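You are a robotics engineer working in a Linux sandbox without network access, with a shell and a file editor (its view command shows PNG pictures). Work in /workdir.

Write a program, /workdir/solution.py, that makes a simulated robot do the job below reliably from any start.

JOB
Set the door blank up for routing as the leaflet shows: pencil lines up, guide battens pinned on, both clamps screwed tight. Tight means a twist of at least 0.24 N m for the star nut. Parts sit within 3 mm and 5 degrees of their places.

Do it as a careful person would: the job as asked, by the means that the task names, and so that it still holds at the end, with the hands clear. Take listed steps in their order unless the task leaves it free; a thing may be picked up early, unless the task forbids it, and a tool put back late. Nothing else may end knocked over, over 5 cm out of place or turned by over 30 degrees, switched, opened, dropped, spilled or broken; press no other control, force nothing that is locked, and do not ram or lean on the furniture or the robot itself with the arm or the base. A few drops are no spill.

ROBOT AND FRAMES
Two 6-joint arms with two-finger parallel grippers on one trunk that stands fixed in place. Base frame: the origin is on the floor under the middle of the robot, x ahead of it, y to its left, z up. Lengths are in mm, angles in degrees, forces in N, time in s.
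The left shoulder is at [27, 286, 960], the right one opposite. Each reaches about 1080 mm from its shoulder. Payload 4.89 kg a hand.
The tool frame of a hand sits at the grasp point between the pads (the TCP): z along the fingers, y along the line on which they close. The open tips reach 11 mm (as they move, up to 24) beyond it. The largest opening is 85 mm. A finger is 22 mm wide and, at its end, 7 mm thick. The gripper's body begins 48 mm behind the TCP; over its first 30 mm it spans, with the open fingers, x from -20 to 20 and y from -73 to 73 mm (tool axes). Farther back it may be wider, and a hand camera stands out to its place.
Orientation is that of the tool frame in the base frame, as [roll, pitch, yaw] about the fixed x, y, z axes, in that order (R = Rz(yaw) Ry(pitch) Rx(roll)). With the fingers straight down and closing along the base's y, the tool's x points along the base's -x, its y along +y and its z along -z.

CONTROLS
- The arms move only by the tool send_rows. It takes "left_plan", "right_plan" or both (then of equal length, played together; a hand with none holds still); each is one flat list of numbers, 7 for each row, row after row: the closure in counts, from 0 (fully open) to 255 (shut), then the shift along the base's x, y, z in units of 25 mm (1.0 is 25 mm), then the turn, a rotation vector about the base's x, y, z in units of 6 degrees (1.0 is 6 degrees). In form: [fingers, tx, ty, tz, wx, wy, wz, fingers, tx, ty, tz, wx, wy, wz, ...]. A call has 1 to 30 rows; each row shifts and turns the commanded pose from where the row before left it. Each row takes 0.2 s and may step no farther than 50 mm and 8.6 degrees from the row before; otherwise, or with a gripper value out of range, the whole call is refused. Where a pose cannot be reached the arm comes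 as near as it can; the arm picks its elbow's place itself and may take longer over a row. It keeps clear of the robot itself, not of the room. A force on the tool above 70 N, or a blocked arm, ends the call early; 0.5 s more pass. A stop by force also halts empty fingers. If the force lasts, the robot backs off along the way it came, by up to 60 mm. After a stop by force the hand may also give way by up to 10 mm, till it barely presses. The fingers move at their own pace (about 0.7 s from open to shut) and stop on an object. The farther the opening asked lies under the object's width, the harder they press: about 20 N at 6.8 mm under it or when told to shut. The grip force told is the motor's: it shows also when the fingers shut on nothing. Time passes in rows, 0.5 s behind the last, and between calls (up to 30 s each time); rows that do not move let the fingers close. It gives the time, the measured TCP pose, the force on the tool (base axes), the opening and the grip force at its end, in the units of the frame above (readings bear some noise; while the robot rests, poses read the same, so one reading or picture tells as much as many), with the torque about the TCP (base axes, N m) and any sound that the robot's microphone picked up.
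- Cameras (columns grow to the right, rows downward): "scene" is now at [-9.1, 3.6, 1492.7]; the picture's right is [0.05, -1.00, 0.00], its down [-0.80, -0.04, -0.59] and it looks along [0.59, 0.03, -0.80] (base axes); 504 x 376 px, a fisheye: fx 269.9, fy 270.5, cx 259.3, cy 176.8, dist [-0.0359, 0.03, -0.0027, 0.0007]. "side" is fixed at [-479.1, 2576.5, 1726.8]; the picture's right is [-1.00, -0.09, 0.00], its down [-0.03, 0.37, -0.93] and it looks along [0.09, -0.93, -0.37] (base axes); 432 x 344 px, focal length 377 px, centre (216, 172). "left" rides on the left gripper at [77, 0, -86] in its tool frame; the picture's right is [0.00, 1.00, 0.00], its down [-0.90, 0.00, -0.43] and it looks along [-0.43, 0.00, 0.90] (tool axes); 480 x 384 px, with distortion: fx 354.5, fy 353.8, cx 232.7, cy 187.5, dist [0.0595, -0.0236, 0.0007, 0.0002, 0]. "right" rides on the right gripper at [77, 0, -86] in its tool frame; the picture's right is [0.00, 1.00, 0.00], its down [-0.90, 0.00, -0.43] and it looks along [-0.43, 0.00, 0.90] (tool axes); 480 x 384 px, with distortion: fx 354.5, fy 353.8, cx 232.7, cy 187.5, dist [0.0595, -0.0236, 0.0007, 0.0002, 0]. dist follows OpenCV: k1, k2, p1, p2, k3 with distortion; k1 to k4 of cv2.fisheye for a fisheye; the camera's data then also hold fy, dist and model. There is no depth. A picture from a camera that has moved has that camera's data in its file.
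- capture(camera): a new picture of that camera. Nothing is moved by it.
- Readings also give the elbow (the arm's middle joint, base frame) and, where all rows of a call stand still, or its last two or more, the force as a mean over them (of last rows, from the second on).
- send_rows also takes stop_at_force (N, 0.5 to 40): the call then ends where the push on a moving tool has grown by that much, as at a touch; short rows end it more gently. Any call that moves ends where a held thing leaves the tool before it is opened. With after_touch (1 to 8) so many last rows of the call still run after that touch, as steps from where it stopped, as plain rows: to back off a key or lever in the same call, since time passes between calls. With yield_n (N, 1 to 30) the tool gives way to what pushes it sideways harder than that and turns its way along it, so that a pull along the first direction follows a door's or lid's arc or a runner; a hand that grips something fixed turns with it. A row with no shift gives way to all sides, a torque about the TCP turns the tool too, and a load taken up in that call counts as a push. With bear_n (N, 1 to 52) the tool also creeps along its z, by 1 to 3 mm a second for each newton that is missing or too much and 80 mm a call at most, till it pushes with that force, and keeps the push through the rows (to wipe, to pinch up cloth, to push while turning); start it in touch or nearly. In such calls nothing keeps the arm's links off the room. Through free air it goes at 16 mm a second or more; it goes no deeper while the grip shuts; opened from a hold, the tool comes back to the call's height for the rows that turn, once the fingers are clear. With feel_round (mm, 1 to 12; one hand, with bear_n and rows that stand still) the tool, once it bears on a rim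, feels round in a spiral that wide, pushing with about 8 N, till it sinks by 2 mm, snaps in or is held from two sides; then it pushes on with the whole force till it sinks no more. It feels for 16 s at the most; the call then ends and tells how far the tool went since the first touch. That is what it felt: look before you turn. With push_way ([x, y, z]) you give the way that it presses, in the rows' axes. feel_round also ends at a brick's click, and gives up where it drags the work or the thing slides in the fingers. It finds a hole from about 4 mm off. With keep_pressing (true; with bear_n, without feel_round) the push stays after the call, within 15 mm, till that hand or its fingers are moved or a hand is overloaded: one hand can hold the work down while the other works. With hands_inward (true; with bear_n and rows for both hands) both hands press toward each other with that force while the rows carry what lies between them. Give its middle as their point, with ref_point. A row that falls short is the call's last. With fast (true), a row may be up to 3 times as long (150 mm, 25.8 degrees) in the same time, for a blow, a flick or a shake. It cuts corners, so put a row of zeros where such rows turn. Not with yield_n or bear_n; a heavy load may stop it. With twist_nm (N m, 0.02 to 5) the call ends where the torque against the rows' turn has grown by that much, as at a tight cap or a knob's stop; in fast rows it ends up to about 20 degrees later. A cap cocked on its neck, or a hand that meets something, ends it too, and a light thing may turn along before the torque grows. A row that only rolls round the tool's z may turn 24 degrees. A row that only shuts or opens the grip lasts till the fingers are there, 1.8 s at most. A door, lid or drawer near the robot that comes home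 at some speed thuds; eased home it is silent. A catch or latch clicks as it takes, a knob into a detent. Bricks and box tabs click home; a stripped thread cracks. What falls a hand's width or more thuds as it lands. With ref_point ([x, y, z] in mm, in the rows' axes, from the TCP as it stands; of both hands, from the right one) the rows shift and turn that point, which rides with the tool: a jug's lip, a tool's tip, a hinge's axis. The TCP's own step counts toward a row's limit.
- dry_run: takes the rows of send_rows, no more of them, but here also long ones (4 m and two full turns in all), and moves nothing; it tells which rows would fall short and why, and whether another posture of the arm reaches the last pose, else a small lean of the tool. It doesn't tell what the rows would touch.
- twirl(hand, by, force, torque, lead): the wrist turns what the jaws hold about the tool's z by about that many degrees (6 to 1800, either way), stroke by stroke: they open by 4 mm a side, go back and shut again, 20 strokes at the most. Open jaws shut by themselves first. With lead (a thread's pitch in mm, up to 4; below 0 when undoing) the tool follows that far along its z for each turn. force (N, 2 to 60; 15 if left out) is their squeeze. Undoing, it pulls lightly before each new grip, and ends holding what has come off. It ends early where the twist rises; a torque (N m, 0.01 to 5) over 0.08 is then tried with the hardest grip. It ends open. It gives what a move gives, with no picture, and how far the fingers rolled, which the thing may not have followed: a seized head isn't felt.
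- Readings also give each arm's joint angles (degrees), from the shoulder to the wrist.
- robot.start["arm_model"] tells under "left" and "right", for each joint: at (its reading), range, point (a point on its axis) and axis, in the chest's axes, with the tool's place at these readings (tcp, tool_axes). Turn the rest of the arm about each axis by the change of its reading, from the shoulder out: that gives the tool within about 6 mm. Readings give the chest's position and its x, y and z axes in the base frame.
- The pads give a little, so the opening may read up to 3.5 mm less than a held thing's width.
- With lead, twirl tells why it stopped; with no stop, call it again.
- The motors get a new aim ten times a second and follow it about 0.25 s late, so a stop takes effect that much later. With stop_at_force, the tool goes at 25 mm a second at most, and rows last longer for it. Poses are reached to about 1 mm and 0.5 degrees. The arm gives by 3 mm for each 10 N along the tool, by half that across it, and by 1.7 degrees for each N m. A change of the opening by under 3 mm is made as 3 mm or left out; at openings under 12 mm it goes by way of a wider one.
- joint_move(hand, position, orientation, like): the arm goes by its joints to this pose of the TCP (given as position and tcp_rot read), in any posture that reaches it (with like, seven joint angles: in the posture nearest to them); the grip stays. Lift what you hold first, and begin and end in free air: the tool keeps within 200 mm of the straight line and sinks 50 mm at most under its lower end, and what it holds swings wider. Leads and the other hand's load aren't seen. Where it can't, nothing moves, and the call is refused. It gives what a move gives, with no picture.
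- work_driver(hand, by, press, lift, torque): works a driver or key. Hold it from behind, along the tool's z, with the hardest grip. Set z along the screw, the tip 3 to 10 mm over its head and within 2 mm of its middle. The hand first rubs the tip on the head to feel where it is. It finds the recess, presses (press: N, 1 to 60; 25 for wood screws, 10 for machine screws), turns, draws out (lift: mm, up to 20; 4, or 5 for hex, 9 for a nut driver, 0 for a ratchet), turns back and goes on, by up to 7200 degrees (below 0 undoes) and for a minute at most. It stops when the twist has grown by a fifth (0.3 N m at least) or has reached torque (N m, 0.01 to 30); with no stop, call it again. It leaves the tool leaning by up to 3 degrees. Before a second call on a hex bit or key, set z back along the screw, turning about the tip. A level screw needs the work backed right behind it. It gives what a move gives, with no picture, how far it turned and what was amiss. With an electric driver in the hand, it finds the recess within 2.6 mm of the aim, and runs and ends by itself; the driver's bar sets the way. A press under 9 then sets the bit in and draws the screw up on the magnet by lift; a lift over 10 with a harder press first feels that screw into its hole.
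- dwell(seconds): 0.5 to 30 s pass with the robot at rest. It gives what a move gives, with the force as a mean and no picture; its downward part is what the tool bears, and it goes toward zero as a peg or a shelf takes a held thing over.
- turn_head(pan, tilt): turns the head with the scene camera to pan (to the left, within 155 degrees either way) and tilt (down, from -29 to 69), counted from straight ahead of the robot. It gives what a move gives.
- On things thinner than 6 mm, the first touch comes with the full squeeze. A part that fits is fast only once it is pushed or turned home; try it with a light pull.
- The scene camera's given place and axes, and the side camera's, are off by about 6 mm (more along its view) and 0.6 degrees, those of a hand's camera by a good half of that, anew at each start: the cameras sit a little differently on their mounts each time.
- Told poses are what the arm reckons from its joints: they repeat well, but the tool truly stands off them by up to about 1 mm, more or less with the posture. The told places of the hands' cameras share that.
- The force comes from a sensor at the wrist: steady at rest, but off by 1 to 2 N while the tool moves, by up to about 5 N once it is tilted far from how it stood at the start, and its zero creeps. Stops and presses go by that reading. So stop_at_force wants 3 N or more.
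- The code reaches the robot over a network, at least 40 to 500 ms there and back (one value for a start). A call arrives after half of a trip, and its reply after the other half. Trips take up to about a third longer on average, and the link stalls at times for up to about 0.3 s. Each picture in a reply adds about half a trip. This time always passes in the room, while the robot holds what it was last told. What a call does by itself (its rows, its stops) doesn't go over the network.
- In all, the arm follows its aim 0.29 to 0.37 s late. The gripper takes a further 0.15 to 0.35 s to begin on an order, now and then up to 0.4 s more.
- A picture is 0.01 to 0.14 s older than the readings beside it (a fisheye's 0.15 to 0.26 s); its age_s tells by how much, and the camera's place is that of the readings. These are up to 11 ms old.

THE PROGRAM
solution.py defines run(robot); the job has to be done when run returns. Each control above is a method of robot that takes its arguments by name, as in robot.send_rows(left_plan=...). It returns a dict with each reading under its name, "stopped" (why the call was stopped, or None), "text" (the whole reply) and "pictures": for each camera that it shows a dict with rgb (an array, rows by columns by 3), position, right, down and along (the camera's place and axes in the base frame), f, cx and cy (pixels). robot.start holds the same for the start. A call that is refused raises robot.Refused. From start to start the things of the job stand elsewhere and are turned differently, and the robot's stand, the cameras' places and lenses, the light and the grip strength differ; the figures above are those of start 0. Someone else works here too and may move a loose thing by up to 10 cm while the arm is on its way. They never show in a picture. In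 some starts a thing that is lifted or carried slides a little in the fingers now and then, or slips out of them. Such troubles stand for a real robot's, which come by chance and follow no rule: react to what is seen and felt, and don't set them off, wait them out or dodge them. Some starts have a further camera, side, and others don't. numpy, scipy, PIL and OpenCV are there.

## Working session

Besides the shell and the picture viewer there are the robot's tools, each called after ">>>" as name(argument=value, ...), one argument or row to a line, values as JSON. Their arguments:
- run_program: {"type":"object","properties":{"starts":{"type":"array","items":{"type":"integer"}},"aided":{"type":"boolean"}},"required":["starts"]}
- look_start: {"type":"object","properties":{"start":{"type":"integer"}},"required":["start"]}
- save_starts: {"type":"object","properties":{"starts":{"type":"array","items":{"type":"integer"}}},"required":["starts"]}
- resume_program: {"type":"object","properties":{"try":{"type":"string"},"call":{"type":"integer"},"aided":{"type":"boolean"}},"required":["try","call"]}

Start 0 reads:
clock: 0.0
left_position: [535.7, 165.2, 1105.4]
left_tcp_rot: [180.0, 0.0, -180.0]
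left_contact_force: [0.0, 0.0, 0.0]
left_torque: [0.0, 0.0, 0.0]
left_gripper_width: 85.2
left_grasp_force: 0.0
left_joint angles: [13.8, 4.4, 0.0, 91.0, 95.4, 90.0, 13.8]
left_elbow: [90.2, 405.0, 1384.0]
right_position: [562.8, -424.9, 1114.1]
right_tcp_rot: [179.9, 0.0, 180.0]
right_contact_force: [0.0, 0.0, 0.0]
right_torque: [0.0, 0.0, 0.0]
right_gripper_width: 85.2
right_grasp_force: 0.1
right_joint angles: [-16.0, -0.8, 0.0, 95.1, 94.2, 90.0, -16.0]
right_elbow: [56.1, -412.1, 1385.0]
chest position: [-0.2, -0.0, 959.9]
chest axes: [[1.0, 0.0, 0.0], [0.0, 1.0, 0.0], [0.0, 0.0, 1.0]]
head pan, tilt: [2.7, 53.6]
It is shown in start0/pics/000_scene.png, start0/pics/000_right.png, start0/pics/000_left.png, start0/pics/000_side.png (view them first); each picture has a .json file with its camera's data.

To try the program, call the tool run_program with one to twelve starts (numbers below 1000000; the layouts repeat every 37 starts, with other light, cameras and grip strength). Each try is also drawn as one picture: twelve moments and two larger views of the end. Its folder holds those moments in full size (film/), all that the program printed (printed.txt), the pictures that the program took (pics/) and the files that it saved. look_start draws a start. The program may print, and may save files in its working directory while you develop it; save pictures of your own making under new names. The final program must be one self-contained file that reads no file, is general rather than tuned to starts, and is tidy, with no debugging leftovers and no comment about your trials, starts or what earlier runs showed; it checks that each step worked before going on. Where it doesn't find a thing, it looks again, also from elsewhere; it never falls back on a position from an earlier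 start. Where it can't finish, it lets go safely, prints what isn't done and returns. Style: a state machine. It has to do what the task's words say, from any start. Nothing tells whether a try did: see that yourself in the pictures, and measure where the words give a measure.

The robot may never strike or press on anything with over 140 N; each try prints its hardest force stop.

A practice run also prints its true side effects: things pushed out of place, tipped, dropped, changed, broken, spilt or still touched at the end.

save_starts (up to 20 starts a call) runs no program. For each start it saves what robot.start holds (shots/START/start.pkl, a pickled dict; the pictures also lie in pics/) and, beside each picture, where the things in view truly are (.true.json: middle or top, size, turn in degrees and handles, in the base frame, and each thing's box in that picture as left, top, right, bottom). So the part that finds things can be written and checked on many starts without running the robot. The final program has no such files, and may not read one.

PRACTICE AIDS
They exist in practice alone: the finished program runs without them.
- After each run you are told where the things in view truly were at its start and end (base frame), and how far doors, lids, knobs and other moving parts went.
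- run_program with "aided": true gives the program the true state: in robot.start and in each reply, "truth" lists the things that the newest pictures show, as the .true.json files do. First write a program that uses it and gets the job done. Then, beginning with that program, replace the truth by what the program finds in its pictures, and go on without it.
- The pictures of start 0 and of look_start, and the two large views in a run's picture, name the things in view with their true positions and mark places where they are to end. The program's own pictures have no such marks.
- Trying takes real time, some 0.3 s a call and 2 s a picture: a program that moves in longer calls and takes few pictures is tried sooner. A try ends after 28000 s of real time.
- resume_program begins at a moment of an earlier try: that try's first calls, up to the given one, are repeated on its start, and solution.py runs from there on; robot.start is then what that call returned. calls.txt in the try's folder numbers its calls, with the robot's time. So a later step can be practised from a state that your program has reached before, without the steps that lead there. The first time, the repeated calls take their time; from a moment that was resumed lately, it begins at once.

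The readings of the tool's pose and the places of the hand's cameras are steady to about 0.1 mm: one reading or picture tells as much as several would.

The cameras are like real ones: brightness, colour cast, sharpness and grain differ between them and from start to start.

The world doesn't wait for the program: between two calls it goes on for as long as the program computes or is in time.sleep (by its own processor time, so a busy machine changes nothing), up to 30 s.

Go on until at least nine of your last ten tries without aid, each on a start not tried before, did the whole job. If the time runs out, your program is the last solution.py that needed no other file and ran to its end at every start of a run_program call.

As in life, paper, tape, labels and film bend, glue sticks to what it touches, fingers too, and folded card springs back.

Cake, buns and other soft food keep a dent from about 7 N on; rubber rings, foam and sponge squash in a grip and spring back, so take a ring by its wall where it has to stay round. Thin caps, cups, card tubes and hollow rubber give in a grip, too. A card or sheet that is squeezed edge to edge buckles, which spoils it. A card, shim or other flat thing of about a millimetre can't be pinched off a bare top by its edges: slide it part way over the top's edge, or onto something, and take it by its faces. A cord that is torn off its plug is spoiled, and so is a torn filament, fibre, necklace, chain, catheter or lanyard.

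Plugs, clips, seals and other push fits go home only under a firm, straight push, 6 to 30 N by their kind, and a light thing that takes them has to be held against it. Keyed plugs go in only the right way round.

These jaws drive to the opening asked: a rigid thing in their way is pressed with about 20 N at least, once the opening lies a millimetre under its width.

```bash
cd /workdir; ls -laR . | head -50; for f in start0/pics/*.json; do echo $f; cat $f; echo; done; nproc; free -g; python3 -c "import cv2, numpy, scipy; print(cv2.__version__, numpy.__version__, scipy.__version__)"
```

```text
.:
total 16
drwxr-xr-x  4 agent agent 4096 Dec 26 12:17 .
drwxr-xr-x 22 root  root  4096 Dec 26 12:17 ..
drwxr-xr-x  2 agent agent 4096 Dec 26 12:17 pics
drwxr-xr-x  3 agent agent 4096 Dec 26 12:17 start0

./pics:
total 8
drwxr-xr-x 2 agent agent 4096 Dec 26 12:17 .
drwxr-xr-x 4 agent agent 4096 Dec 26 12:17 ..

./start0:
total 12
drwxr-xr-x 3 agent agent 4096 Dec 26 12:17 .
drwxr-xr-x 4 agent agent 4096 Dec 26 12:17 ..
drwxr-xr-x 2 agent agent 4096 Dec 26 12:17 pics

./start0/pics:
total 1048
drwxr-xr-x 2 agent agent   4096 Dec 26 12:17 .
drwxr-xr-x 3 agent agent   4096 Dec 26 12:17 ..
-rw-r--r-- 1 agent agent    273 Jan  1  1970 000_left.json
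-rw-r--r-- 1 agent agent 280493 Jan  1  1970 000_left.png
-rw-r--r-- 1 agent agent    272 Jan  1  1970 000_right.json
-rw-r--r-- 1 agent agent 249969 Jan  1  1970 000_right.png
-rw-r--r-- 1 agent agent    267 Jan  1  1970 000_scene.json
-rw-r--r-- 1 agent agent 267103 Jan  1  1970 000_scene.png
-rw-r--r-- 1 agent agent    198 Jan  1  1970 000_side.json
-rw-r--r-- 1 agent agent 238683 Jan  1  1970 000_side.png
start0/pics/000_left.json
{"position": [459.3, 166.0, 1191.2], "right": [-0.0005, 1.0, -0.0004], "down": [0.9022, 0.0007, 0.4314], "along": [0.4314, -0.0002, -0.9022], "f": 354.5, "cx": 232.7, "cy": 187.5, "fy": 353.8, "dist": [0.0595, -0.0236, 0.0007, 0.0002, 0], "model": "radial", "age_s": 0.123}
start0/pics/000_right.json
{"position": [485.5, -424.9, 1200.7], "right": [0.0006, 1.0, 0.0004], "down": [0.9024, -0.0007, 0.4309], "along": [0.4309, 0.0001, -0.9024], "f": 354.5, "cx": 232.7, "cy": 187.5, "fy": 353.8, "dist": [0.0595, -0.0236, 0.0007, 0.0002, 0], "model": "radial", "age_s": 0.105}
start0/pics/000_scene.json
{"position": [-9.1, 3.6, 1492.7], "right": [0.0465, -0.9989, 0.0], "down": [-0.8038, -0.0374, -0.5937], "along": [0.593, 0.0276, -0.8047], "f": 269.9, "cx": 259.3, "cy": 176.8, "fy": 270.5, "dist": [-0.0359, 0.03, -0.0027, 0.0007], "model": "fisheye", "age_s": 0.215}
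start0/pics/000_side.json
{"position": [-479.1, 2576.5, 1726.8], "right": [-0.9955, -0.0948, 0.0], "down": [-0.0348, 0.3655, -0.9302], "along": [0.0882, -0.926, -0.3672], "f": 377.4, "cx": 216.0, "cy": 172.0, "age_s": 0.115}
2
               total        used        free      shared  buff/cache   available
Mem:               3           0           3           0           0           3
Swap:              0           0           0
4.12.0 2.3.5 1.16.1
```

View /workdir/start0/pics/000_scene.png

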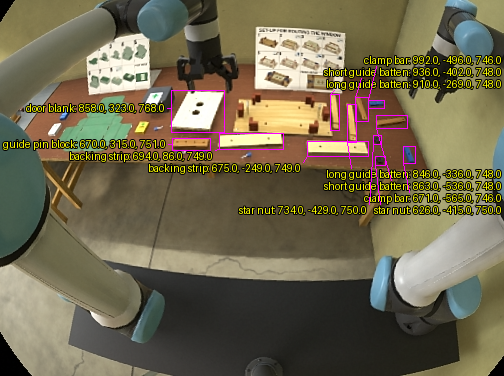

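View /workdir/start0/pics/000_right.png

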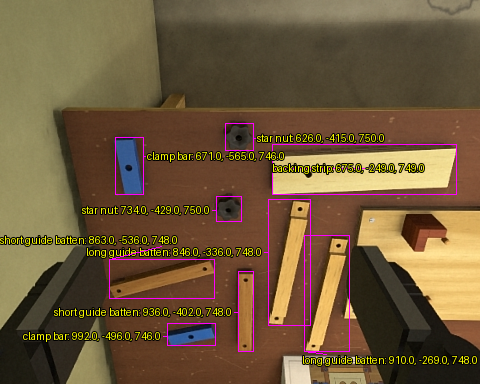

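View /workdir/start0/pics/000_left.png

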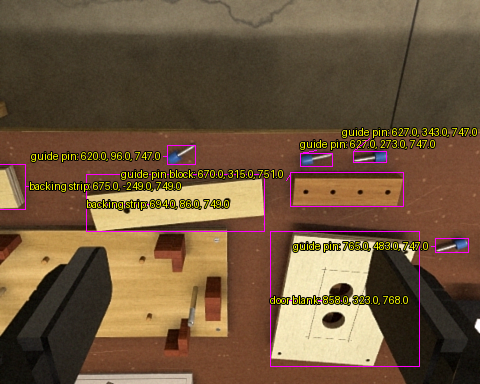

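View /workdir/start0/pics/000_side.png

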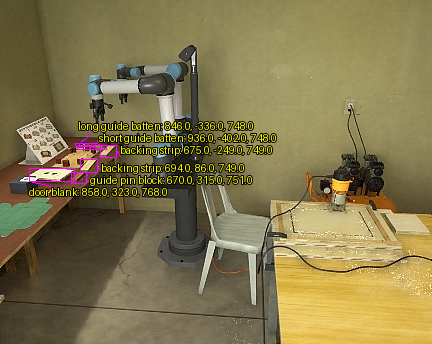

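>>> save_starts(
  starts=[0,1,2,3,4,5,6,7,8,9,10,11,12,13,14,15,16,17,18,19],
)

```text
shots/0: start.pkl, pics/000_scene.true.json, pics/000_right.true.json, pics/000_left.true.json, pics/000_side.true.json
shots/1: start.pkl, pics/000_scene.true.json, pics/000_right.true.json, pics/000_left.true.json, pics/000_side.true.json
shots/2: start.pkl, pics/000_scene.true.json, pics/000_right.true.json, pics/000_left.true.json, pics/000_side.true.json
shots/3: start.pkl, pics/000_scene.true.json, pics/000_right.true.json, pics/000_left.true.json, pics/000_side.true.json
shots/4: start.pkl, pics/000_scene.true.json, pics/000_right.true.json, pics/000_left.true.json, pics/000_side.true.json
shots/5: start.pkl, pics/000_scene.true.json, pics/000_right.true.json, pics/000_left.true.json, pics/000_side.true.json
shots/6: start.pkl, pics/000_scene.true.json, pics/000_right.true.json, pics/000_left.true.json, pics/000_side.true.json
shots/7: start.pkl, pics/000_scene.true.json, pics/000_right.true.json, pics/000_left.true.json, pics/000_side.true.json
shots/8: start.pkl, pics/000_scene.true.json, pics/000_right.true.json, pics/000_left.true.json, pics/000_side.true.json
shots/9: start.pkl, pics/000_scene.true.json, pics/000_right.true.json, pics/000_left.true.json, pics/000_side.true.json
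shots/10: start.pkl, pics/000_scene.true.json, pics/000_right.true.json, pics/000_left.true.json, pics/000_side.true.json
shots/11: start.pkl, pics/000_scene.true.json, pics/000_right.true.json, pics/000_left.true.json, pics/000_side.true.json
shots/12: start.pkl, pics/000_scene.true.json, pics/000_right.true.json, pics/000_left.true.json, pics/000_side.true.json
shots/13: start.pkl, pics/000_scene.true.json, pics/000_right.true.json, pics/000_left.true.json, pics/000_side.true.json
shots/14: start.pkl, pics/000_scene.true.json, pics/000_right.true.json, pics/000_left.true.json, pics/000_side.true.json
shots/15: start.pkl, pics/000_scene.true.json, pics/000_right.true.json, pics/000_left.true.json, pics/000_side.true.json
shots/16: start.pkl, pics/000_scene.true.json, pics/000_right.true.json, pics/000_left.true.json, pics/000_side.true.json
shots/17: start.pkl, pics/000_scene.true.json, pics/000_right.true.json, pics/000_left.true.json, pics/000_side.true.json
shots/18: start.pkl, pics/000_scene.true.json, pics/000_right.true.json, pics/000_left.true.json, pics/000_side.true.json
shots/19: start.pkl, pics/000_scene.true.json, pics/000_right.true.json, pics/000_left.true.json, pics/000_side.true.json
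```

```bash
cd /workdir; ls -la shots/0 shots/0/pics; cat shots/0/pics/000_scene.true.json; echo; python3 -c "
import pickle
d=pickle.load(open('shots/0/start.pkl','rb'))
for k,v in d.items():
    if k=='pictures':
        for c,p in v.items(): print(c,{a:(b if a!='rgb' else b.shape) for a,b in p.items()})
    else: print(k,repr(v))
"
```

```text
shots/0:
total 2088
drwxr-xr-x  3 agent agent    4096 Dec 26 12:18 .
drwxr-xr-x 22 agent agent    4096 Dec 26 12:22 ..
drwxr-xr-x  2 agent agent    4096 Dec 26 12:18 pics
-rw-r--r--  1 agent agent 2125661 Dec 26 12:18 start.pkl

shots/0/pics:
total 1060
drwxr-xr-x 2 agent agent   4096 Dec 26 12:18 .
drwxr-xr-x 3 agent agent   4096 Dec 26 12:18 ..
-rw-r--r-- 1 agent agent    273 Jan  1  1970 000_left.json
-rw-r--r-- 1 agent agent 289483 Jan  1  1970 000_left.png
-rw-r--r-- 1 agent agent   2549 Jan  1  1970 000_left.true.json
-rw-r--r-- 1 agent agent    272 Jan  1  1970 000_right.json
-rw-r--r-- 1 agent agent 249286 Jan  1  1970 000_right.png
-rw-r--r-- 1 agent agent   2580 Jan  1  1970 000_right.true.json
-rw-r--r-- 1 agent agent    267 Jan  1  1970 000_scene.json
-rw-r--r-- 1 agent agent 260309 Jan  1  1970 000_scene.png
-rw-r--r-- 1 agent agent   2664 Jan  1  1970 000_scene.true.json
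-rw-r--r-- 1 agent agent    198 Jan  1  1970 000_side.json
-rw-r--r-- 1 agent agent 239211 Jan  1  1970 000_side.png
-rw-r--r-- 1 agent agent   2484 Jan  1  1970 000_side.true.json
{"time_s": 0.0, "things": [{"name": "door blank", "centre": [858.0, 323.0, 768.0], "size": [240.0, 170.0, 12.0], "yaw": -5.0, "tilt": 0, "foot_top_z": [762.0, 774.0], "box": [171, 90, 224, 132]}, {"name": "guide pin", "centre": [765.0, 483.0, 747.0], "size": [14.0, 14.0, 40.0], "yaw": -157.0, "tilt": 90, "foot_top_z": [740.0, 754.0]}, {"name": "guide pin", "centre": [627.0, 273.0, 747.0], "size": [14.0, 14.0, 40.0], "yaw": 13.0, "tilt": 90, "foot_top_z": [740.0, 754.0]}, {"name": "guide pin", "centre": [620.0, 96.0, 747.0], "size": [14.0, 14.0, 40.0], "yaw": 32.0, "tilt": 90, "foot_top_z": [740.0, 754.0]}, {"name": "guide pin", "centre": [627.0, 343.0, 747.0], "size": [14.0, 14.0, 40.0], "yaw": -170.0, "tilt": 90, "foot_top_z": [740.0, 754.0]}, {"name": "backing strip", "centre": [694.0, 86.0, 749.0], "size": [238.0, 56.0, 18.0], "yaw": -84.0, "tilt": 0, "foot_top_z": [740.0, 758.0], "box": [219, 133, 283, 149]}, {"name": "long guide batten", "centre": [910.0, -269.0, 748.0], "size": [240.0, 24.0, 16.0], "yaw": -5.0, "tilt": 0, "foot_top_z": [740.0, 756.0], "box": [330, 94, 339, 130]}, {"name": "short guide batten", "centre": [936.0, -402.0, 748.0], "size": [24.0, 170.0, 16.0], "yaw": -90.0, "tilt": 0, "foot_top_z": [740.0, 756.0], "box": [355, 97, 368, 121]}, {"name": "clamp bar", "centre": [992.0, -496.0, 746.0], "size": [80.0, 24.0, 12.0], "yaw": 104.0, "tilt": 0, "foot_top_z": [740.0, 752.0], "box": [368, 100, 384, 108]}, {"name": "backing strip", "centre": [675.0, -249.0, 749.0], "size": [238.0, 56.0, 18.0], "yaw": -87.0, "tilt": 0, "foot_top_z": [740.0, 758.0], "box": [307, 141, 368, 156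]}, {"name": "long guide batten", "centre": [846.0, -336.0, 748.0], "size": [240.0, 24.0, 16.0], "yaw": -6.0, "tilt": 0, "foot_top_z": [740.0, 756.0], "box": [347, 104, 356, 142]}, {"name": "short guide batten", "centre": [863.0, -536.0, 748.0], "size": [24.0, 170.0, 16.0], "yaw": -163.0, "tilt": 0, "foot_top_z": [740.0, 756.0], "box": [376, 115, 407, 128]}, {"name": "clamp bar", "centre": [671.0, -565.0, 746.0], "size": [80.0, 24.0, 12.0], "yaw": -178.0, "tilt": 0, "foot_top_z": [740.0, 752.0], "box": [403, 146, 415, 163]}, {"name": "star nut", "centre": [626.0, -415.0, 750.0], "size": [35.0, 35.0, 20.0], "yaw": -157.0, "tilt": 0, "foot_top_z": [740.0, 760.0], "box": [375, 156, 385, 165]}, {"name": "star nut", "centre": [734.0, -429.0, 750.0], "size": [35.0, 35.0, 20.0], "yaw": -133.0, "tilt": 0, "foot_top_z": [740.0, 760.0], "box": [373, 135, 381, 144]}, {"name": "guide pin block", "centre": [670.0, 315.0, 751.0], "size": [140.0, 40.0, 22.0], "yaw": -90.0, "tilt": 0, "foot_top_z": [740.0, 762.0], "box": [172, 138, 210, 150]}]}
stopped None
text 'clock: 0.0\nleft_position: [535.7, 165.2, 1105.4]\nleft_tcp_rot: [180.0, 0.0, -180.0]\nleft_contact_force: [0.0, 0.0, 0.0]\nleft_torque: [0.0, 0.0, 0.0]\nleft_gripper_width: 85.2\nleft_grasp_force: 0.0\nleft_joint angles: [13.8, 4.4, 0.0, 91.0, 95.4, 90.0, 13.8]\nleft_elbow: [90.2, 405.0, 1384.0]\nright_position: [562.8, -424.9, 1114.1]\nright_tcp_rot: [179.9, 0.0, 180.0]\nright_contact_force: [0.0, 0.0, 0.0]\nright_torque: [0.0, 0.0, 0.0]\nright_gripper_width: 85.2\nright_grasp_force: 0.1\nright_joint angles: [-16.0, -0.8, 0.0, 95.1, 94.2, 90.0, -16.0]\nright_elbow: [56.1, -412.1, 1385.0]\nchest position: [-0.2, -0.0, 959.9]\nchest axes: [[1.0, 0.0, 0.0], [0.0, 1.0, 0.0], [0.0, 0.0, 1.0]]\nhead pan, tilt: [2.7, 53.6]'
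clock 0.0
left_position [535.7, 165.2, 1105.4]
left_tcp_rot [180.0, 0.0, -180.0]
left_contact_force [0.0, 0.0, 0.0]
left_torque [0.0, 0.0, 0.0]
left_gripper_width 85.2
left_grasp_force 0.0
left_joint angles [13.8, 4.4, 0.0, 91.0, 95.4, 90.0, 13.8]
left_elbow [90.2, 405.0, 1384.0]
right_position [562.8, -424.9, 1114.1]
right_tcp_rot [179.9, 0.0, 180.0]
right_contact_force [0.0, 0.0, 0.0]
right_torque [0.0, 0.0, 0.0]
right_gripper_width 85.2
right_grasp_force 0.1
right_joint angles [-16.0, -0.8, 0.0, 95.1, 94.2, 90.0, -16.0]
right_elbow [56.1, -412.1, 1385.0]
chest position [-0.2, -0.0, 959.9]
chest axes [[1.0, 0.0, 0.0], [0.0, 1.0, 0.0], [0.0, 0.0, 1.0]]
head pan, tilt [2.7, 53.6]
scene {'position': array([  -9.1,    3.6, 1492.7]), 'right': array([ 0.0465, -0.9989,  0.    ]), 'down': array([-0.8038, -0.0374, -0.5937]), 'along': array([ 0.593 ,  0.0276, -0.8047]), 'f': 269.9, 'cx': 259.3, 'cy': 176.8, 'fy': 270.5, 'dist': array([-0.0359,  0.03  , -0.0027,  0.0007]), 'model': 'fisheye', 'age_s': 0.215, 'rgb': (376, 504, 3)}
right {'position': array([ 485.5, -424.9, 1200.7]), 'right': array([6.e-04, 1.e+00, 4.e-04]), 'down': array([ 9.024e-01, -7.000e-04,  4.309e-01]), 'along': array([ 4.309e-01,  1.000e-04, -9.024e-01]), 'f': 354.5, 'cx': 232.7, 'cy': 187.5, 'fy': 353.8, 'dist': array([ 0.0595, -0.0236,  0.0007,  0.0002,  0.    ]), 'model': 'radial', 'age_s': 0.105, 'rgb': (384, 480, 3)}
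left {'position': array([ 459.3,  166. , 1191.2]), 'right': array([-5.e-04,  1.e+00, -4.e-04]), 'down': array([9.022e-01, 7.000e-04, 4.314e-01]), 'along': array([ 4.314e-01, -2.000e-04, -9.022e-01]), 'f': 354.5, 'cx': 232.7, 'cy': 187.5, 'fy': 353.8, 'dist': array([ 0.0595, -0.0236,  0.0007,  0.0002,  0.    ]), 'model': 'radial', 'age_s': 0.123, 'rgb': (384, 480, 3)}
side {'position': array([-479.1, 2576.5, 1726.8]), 'right': array([-0.9955, -0.0948,  0.    ]), 'down': array([-0.0348,  0.3655, -0.9302]), 'along': array([ 0.0882, -0.926 , -0.3672]), 'f': 377.4, 'cx': 216.0, 'cy': 172.0, 'age_s': 0.115, 'rgb': (344, 432, 3)}
arm_model {'left': {'at': [13.81, 4.37, 0.0, 90.97, 95.37, 90.0, 13.84], 'range': [[-170.0, 170.0], [-95.0, 112.0], [0.0, 0.0], [2.0, 164.0], [-66.0, 273.0], [-170.0, 170.0], [-175.0, 175.0]], 'point': [[60.0, 420.0, 0.0], [27.1, 286.0, 0.0], [27.1, 286.0, 0.0], [89.8, 405.5, 423.8], [468.8, 312.3, 387.3], [438.5, 189.0, 387.3], [535.6, 165.1, 287.3]], 'axis': [[0.0, 0.0, -1.0], [0.2386, 0.9711, 0.0], [0.0, 0.0, 0.0], [0.2386, 0.9711, 0.0], [-0.2386, -0.9711, 0.0], [0.9711, -0.2386, 0.0005], [-0.0004, 0.0001, 1.0]], 'slides': [False, False, False, False, False, False, False], 'tcp': [535.7, 165.1, 145.3], 'tool_axes': [[-1.0, -0.0005, -0.0004], [-0.0005, 1.0, -0.0001], [0.0004, -0.0001, -1.0]]}, 'right': {'at': [-16.05, -0.85, 0.0, 95.06, 94.17, 89.96, -16.02], 'range': [[-170.0, 170.0], [-95.0, 112.0], [0.0, 0.0], [2.0, 164.0], [-66.0, 273.0], [-170.0, 170.0], [-175.0, 175.0]], 'point': [[60.0, -420.0, 0.0], [98.1, -287.4, 0.0], [98.1, -287.4, 0.0], [55.9, -411.5, 425.0], [431.6, -519.6, 396.2], [466.7, -397.6, 396.2], [562.8, -425.1, 296.1]], 'axis': [[0.0, 0.0, 1.0], [0.2764, 0.961, 0.0], [0.0, 0.0, 0.0], [0.2764, 0.961, 0.0], [-0.2764, -0.961, 0.0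], [-0.961, 0.2764, 0.0008], [-0.0005, 0.0009, -1.0]], 'slides': [False, False, False, False, False, False, False], 'tcp': [562.7, -425.0, 154.0], 'tool_axes': [[-1.0, 0.0005, 0.0005], [0.0005, 1.0, 0.0009], [-0.0005, 0.0009, -1.0]]}}
```

```bash
cd /workdir; mkdir -p v; cat > mont.py <<'E'
import pickle,sys,cv2,numpy as np
def load(s): return pickle.load(open(f'shots/{s}/start.pkl','rb'))
ims=[]
for s in range(20):
    d=load(s); im=d['pictures']['scene']['rgb'][:200,:,::-1].copy()
    cv2.putText(im,str(s),(5,20),0,0.7,(0,255,255),2); ims.append(im)
for k in range(2):
    rows=[np.hstack(ims[k*10+i:k*10+i+2]) for i in range(0,10,2)]
    cv2.imwrite(f'v/m{k}.png',cv2.resize(np.vstack(rows),None,fx=1.5,fy=1.5,interpolation=cv2.INTER_CUBIC))
d=load(0); im=d['pictures']['scene']['rgb'][10:180,150:430,::-1]
cv2.imwrite('v/s0.png',cv2.resize(im,None,fx=5,fy=5,interpolation=cv2.INTER_CUBIC))
E
python3 mont.py
```

```text
(no output)
```

View /workdir/v/s0.png

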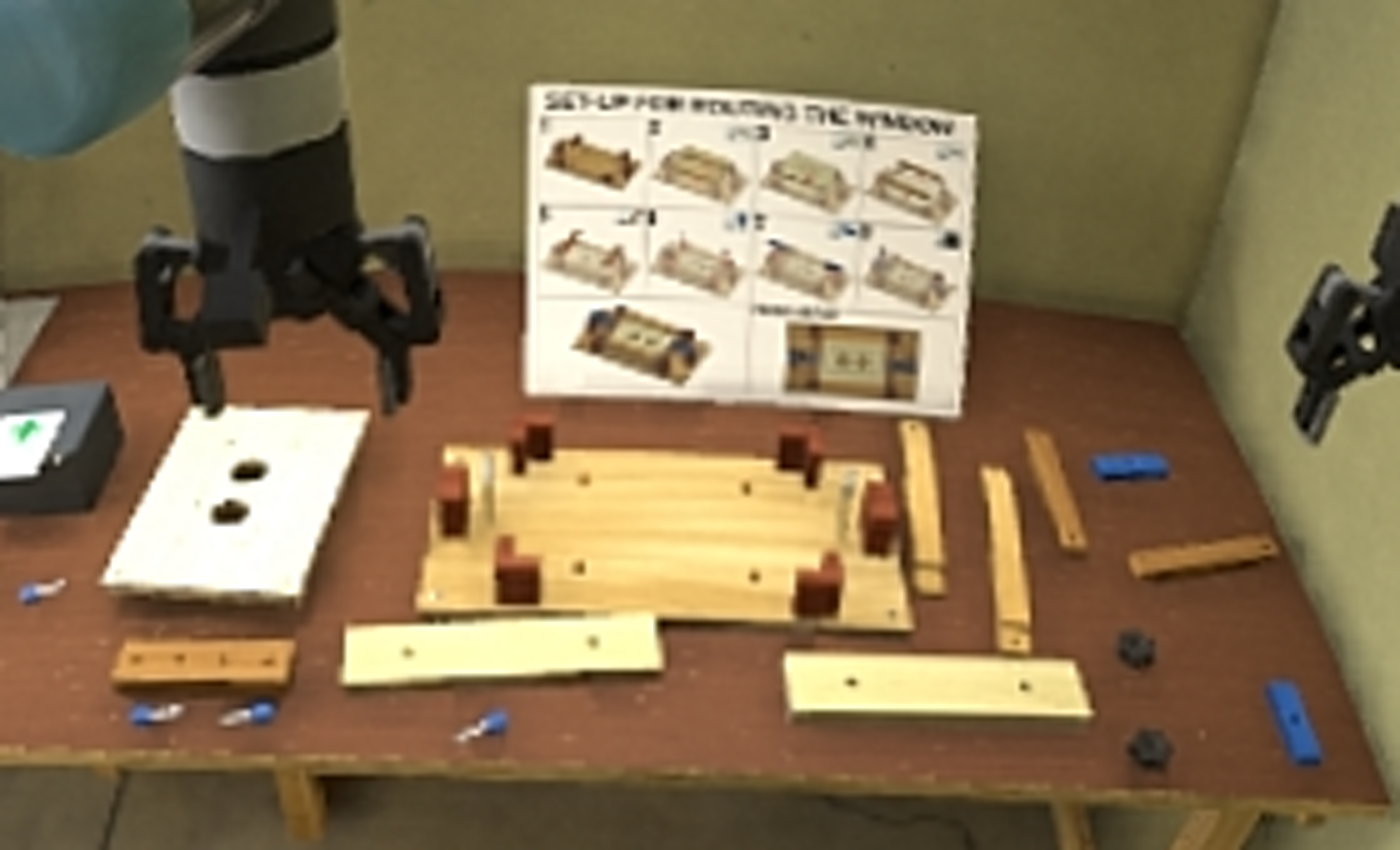

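View /workdir/v/m0.png

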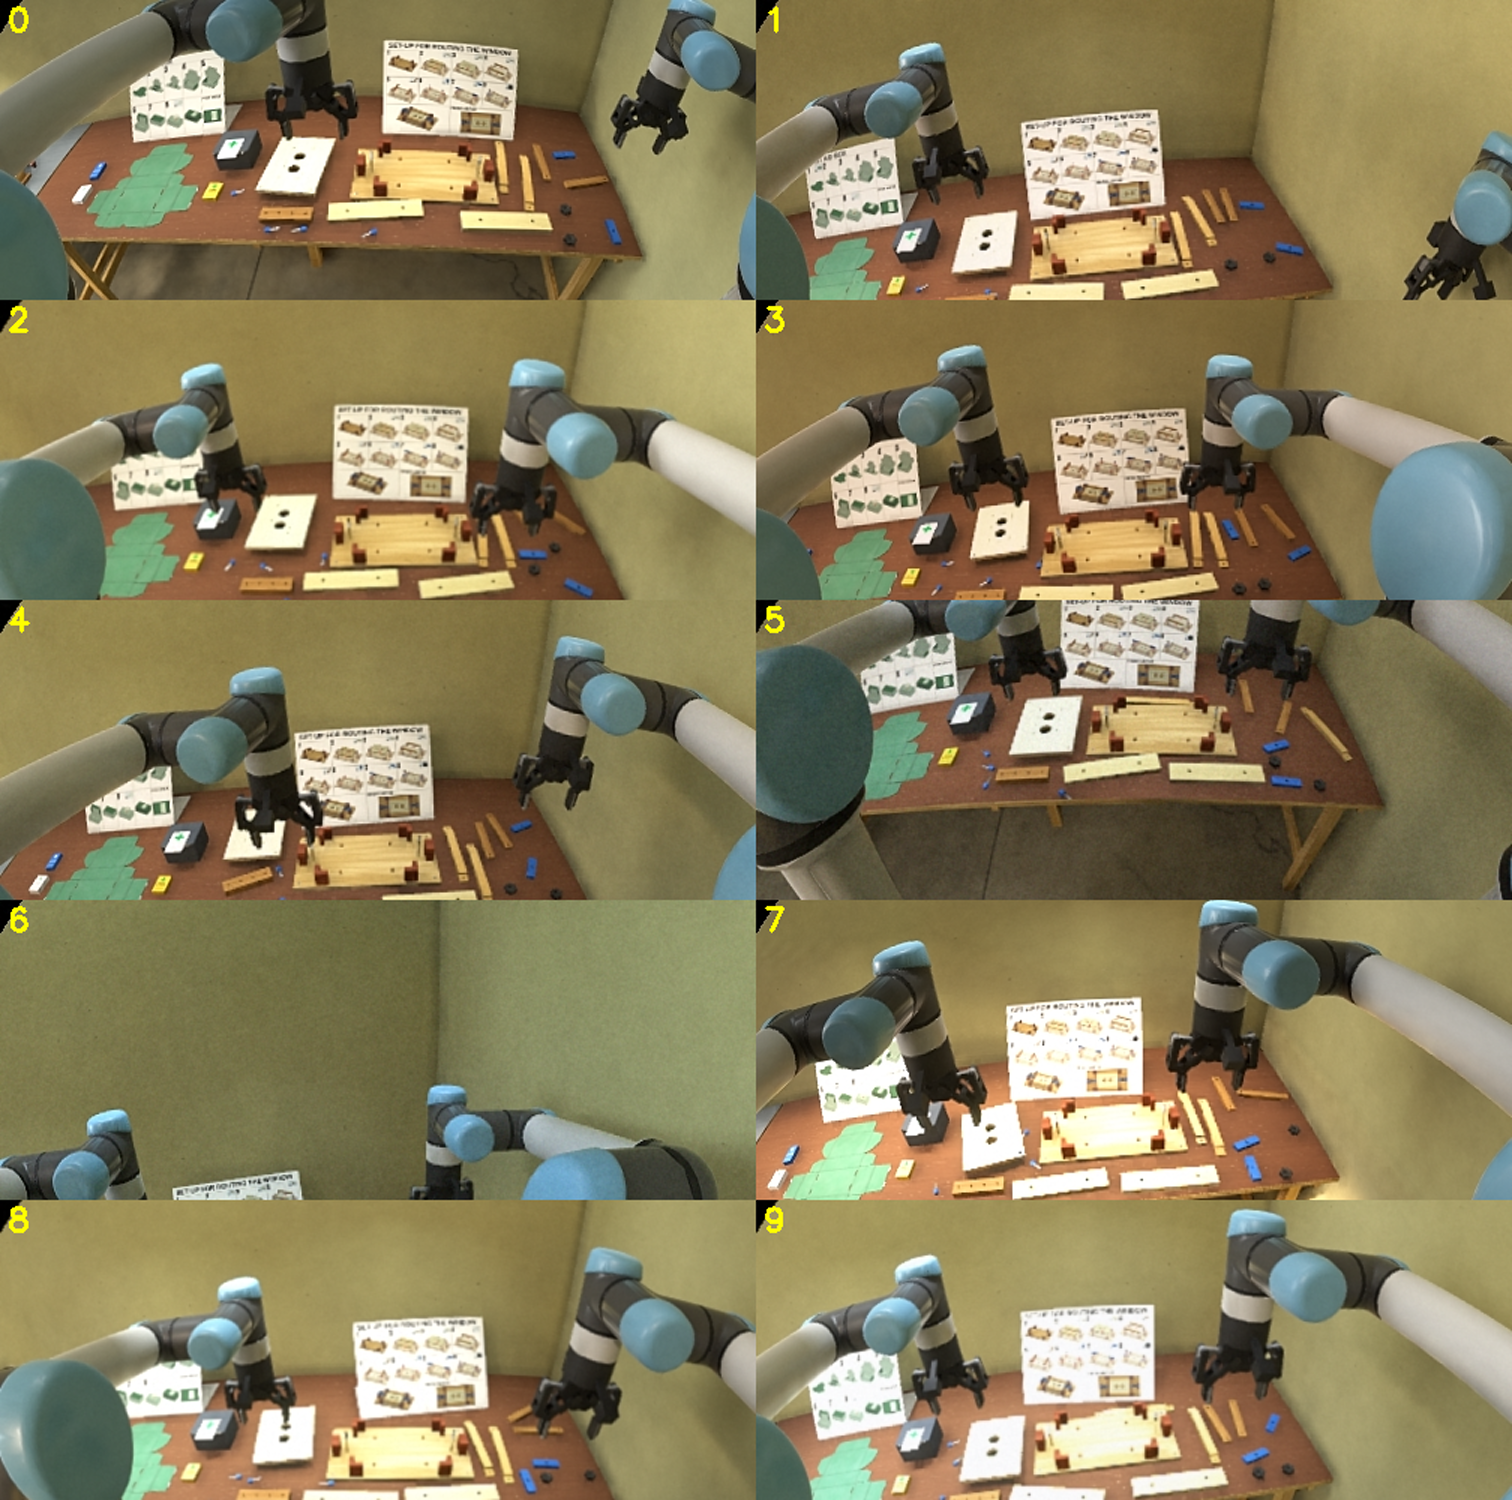

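View /workdir/v/m1.png

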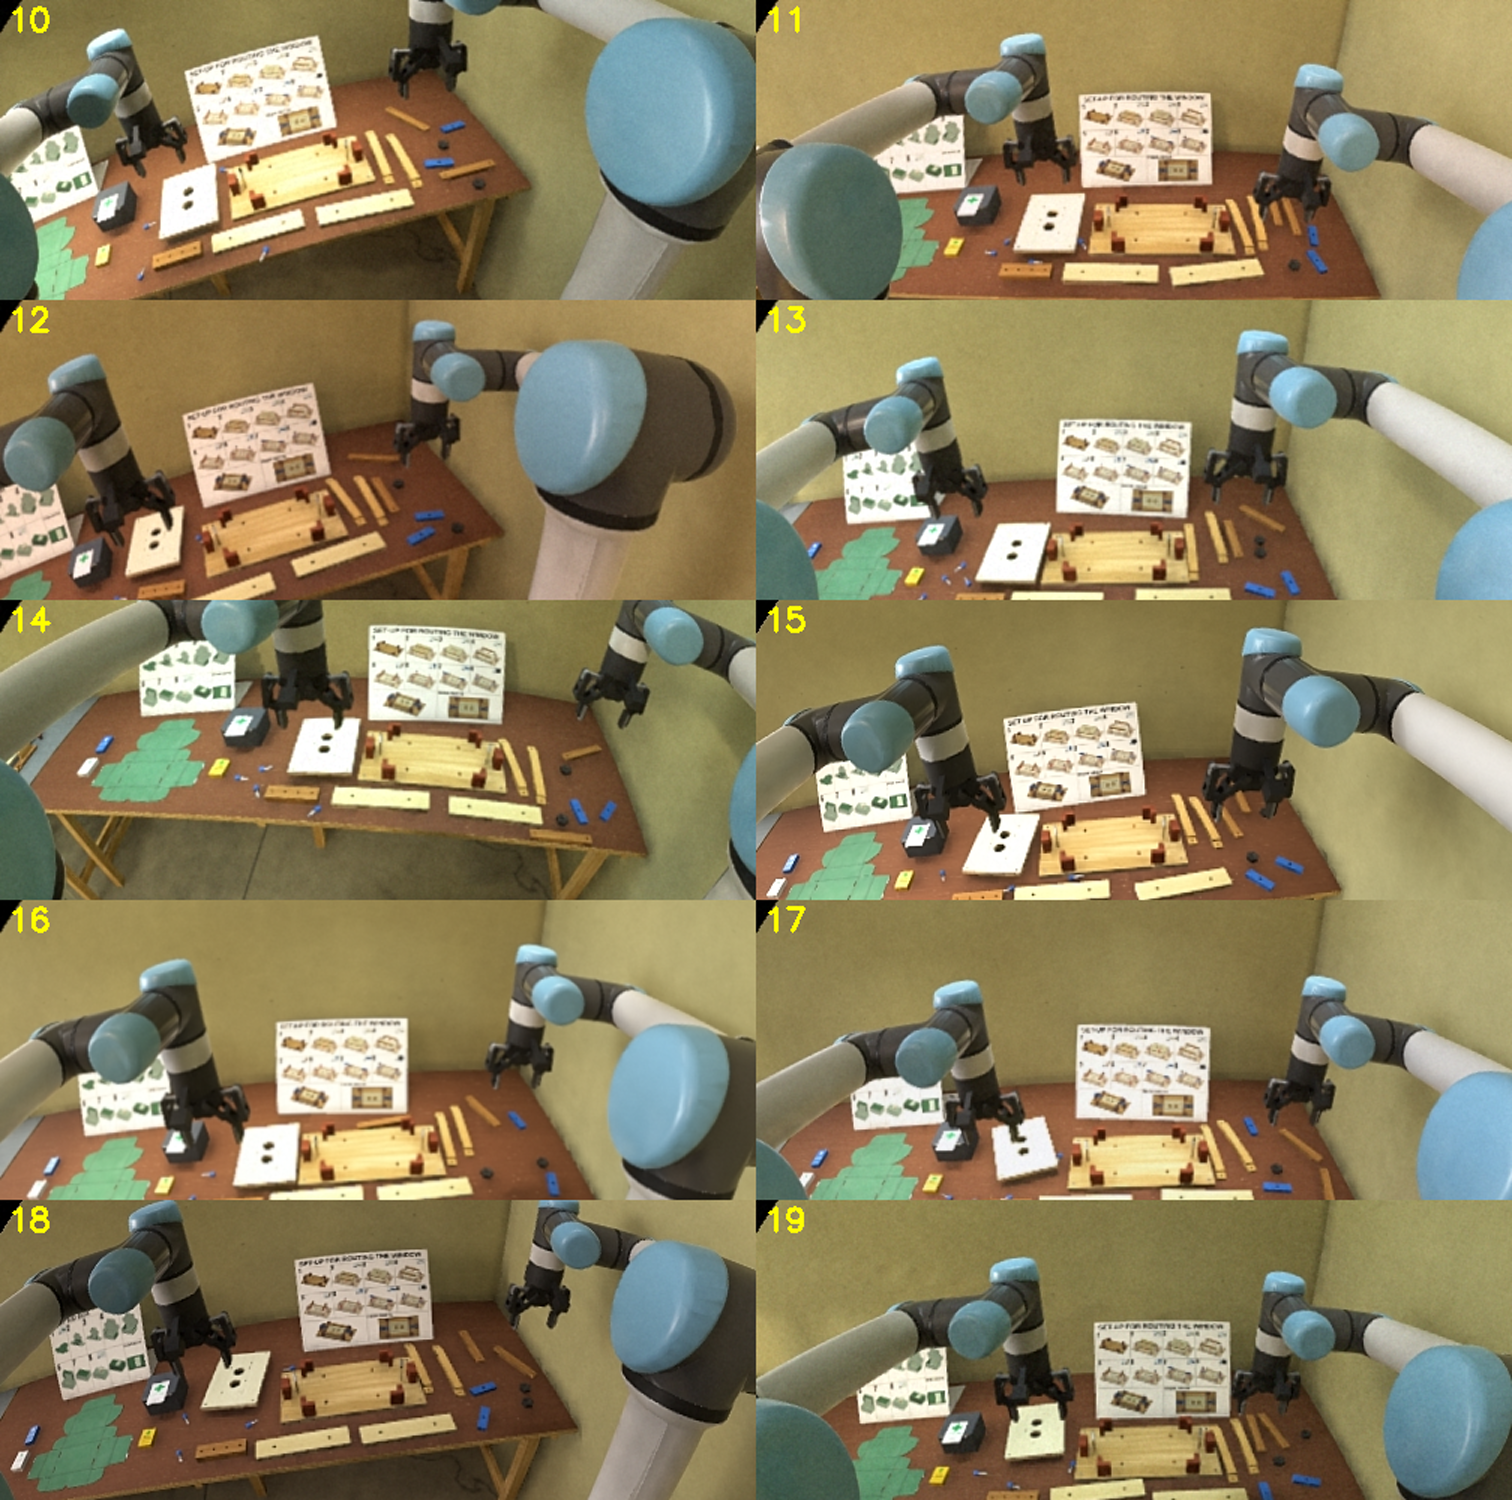

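>>> save_starts(
  starts=[20,21,22,23,24,25,26,27,28,29,30,31,32,33,34,35,36],
)

```text
shots/20: start.pkl, pics/000_scene.true.json, pics/000_right.true.json, pics/000_left.true.json, pics/000_side.true.json
shots/21: start.pkl, pics/000_scene.true.json, pics/000_right.true.json, pics/000_left.true.json, pics/000_side.true.json
shots/22: start.pkl, pics/000_scene.true.json, pics/000_right.true.json, pics/000_left.true.json, pics/000_side.true.json
shots/23: start.pkl, pics/000_scene.true.json, pics/000_right.true.json, pics/000_left.true.json, pics/000_side.true.json
shots/24: start.pkl, pics/000_scene.true.json, pics/000_right.true.json, pics/000_left.true.json, pics/000_side.true.json
shots/25: start.pkl, pics/000_scene.true.json, pics/000_right.true.json, pics/000_left.true.json, pics/000_side.true.json
shots/26: start.pkl, pics/000_scene.true.json, pics/000_right.true.json, pics/000_left.true.json, pics/000_side.true.json
shots/27: start.pkl, pics/000_scene.true.json, pics/000_right.true.json, pics/000_left.true.json, pics/000_side.true.json
shots/28: start.pkl, pics/000_scene.true.json, pics/000_right.true.json, pics/000_left.true.json, pics/000_side.true.json
shots/29: start.pkl, pics/000_scene.true.json, pics/000_right.true.json, pics/000_left.true.json, pics/000_side.true.json
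shots/30: start.pkl, pics/000_scene.true.json, pics/000_right.true.json, pics/000_left.true.json, pics/000_side.true.json
shots/31: start.pkl, pics/000_scene.true.json, pics/000_right.true.json, pics/000_left.true.json, pics/000_side.true.json
shots/32: start.pkl, pics/000_scene.true.json, pics/000_right.true.json, pics/000_left.true.json, pics/000_side.true.json
shots/33: start.pkl, pics/000_scene.true.json, pics/000_right.true.json, pics/000_left.true.json, pics/000_side.true.json
shots/34: start.pkl, pics/000_scene.true.json, pics/000_right.true.json, pics/000_left.true.json, pics/000_side.true.json
shots/35: start.pkl, pics/000_scene.true.json, pics/000_right.true.json, pics/000_left.true.json, pics/000_side.true.json
shots/36: start.pkl, pics/000_scene.true.json, pics/000_right.true.json, pics/000_left.true.json, pics/000_side.true.json
```

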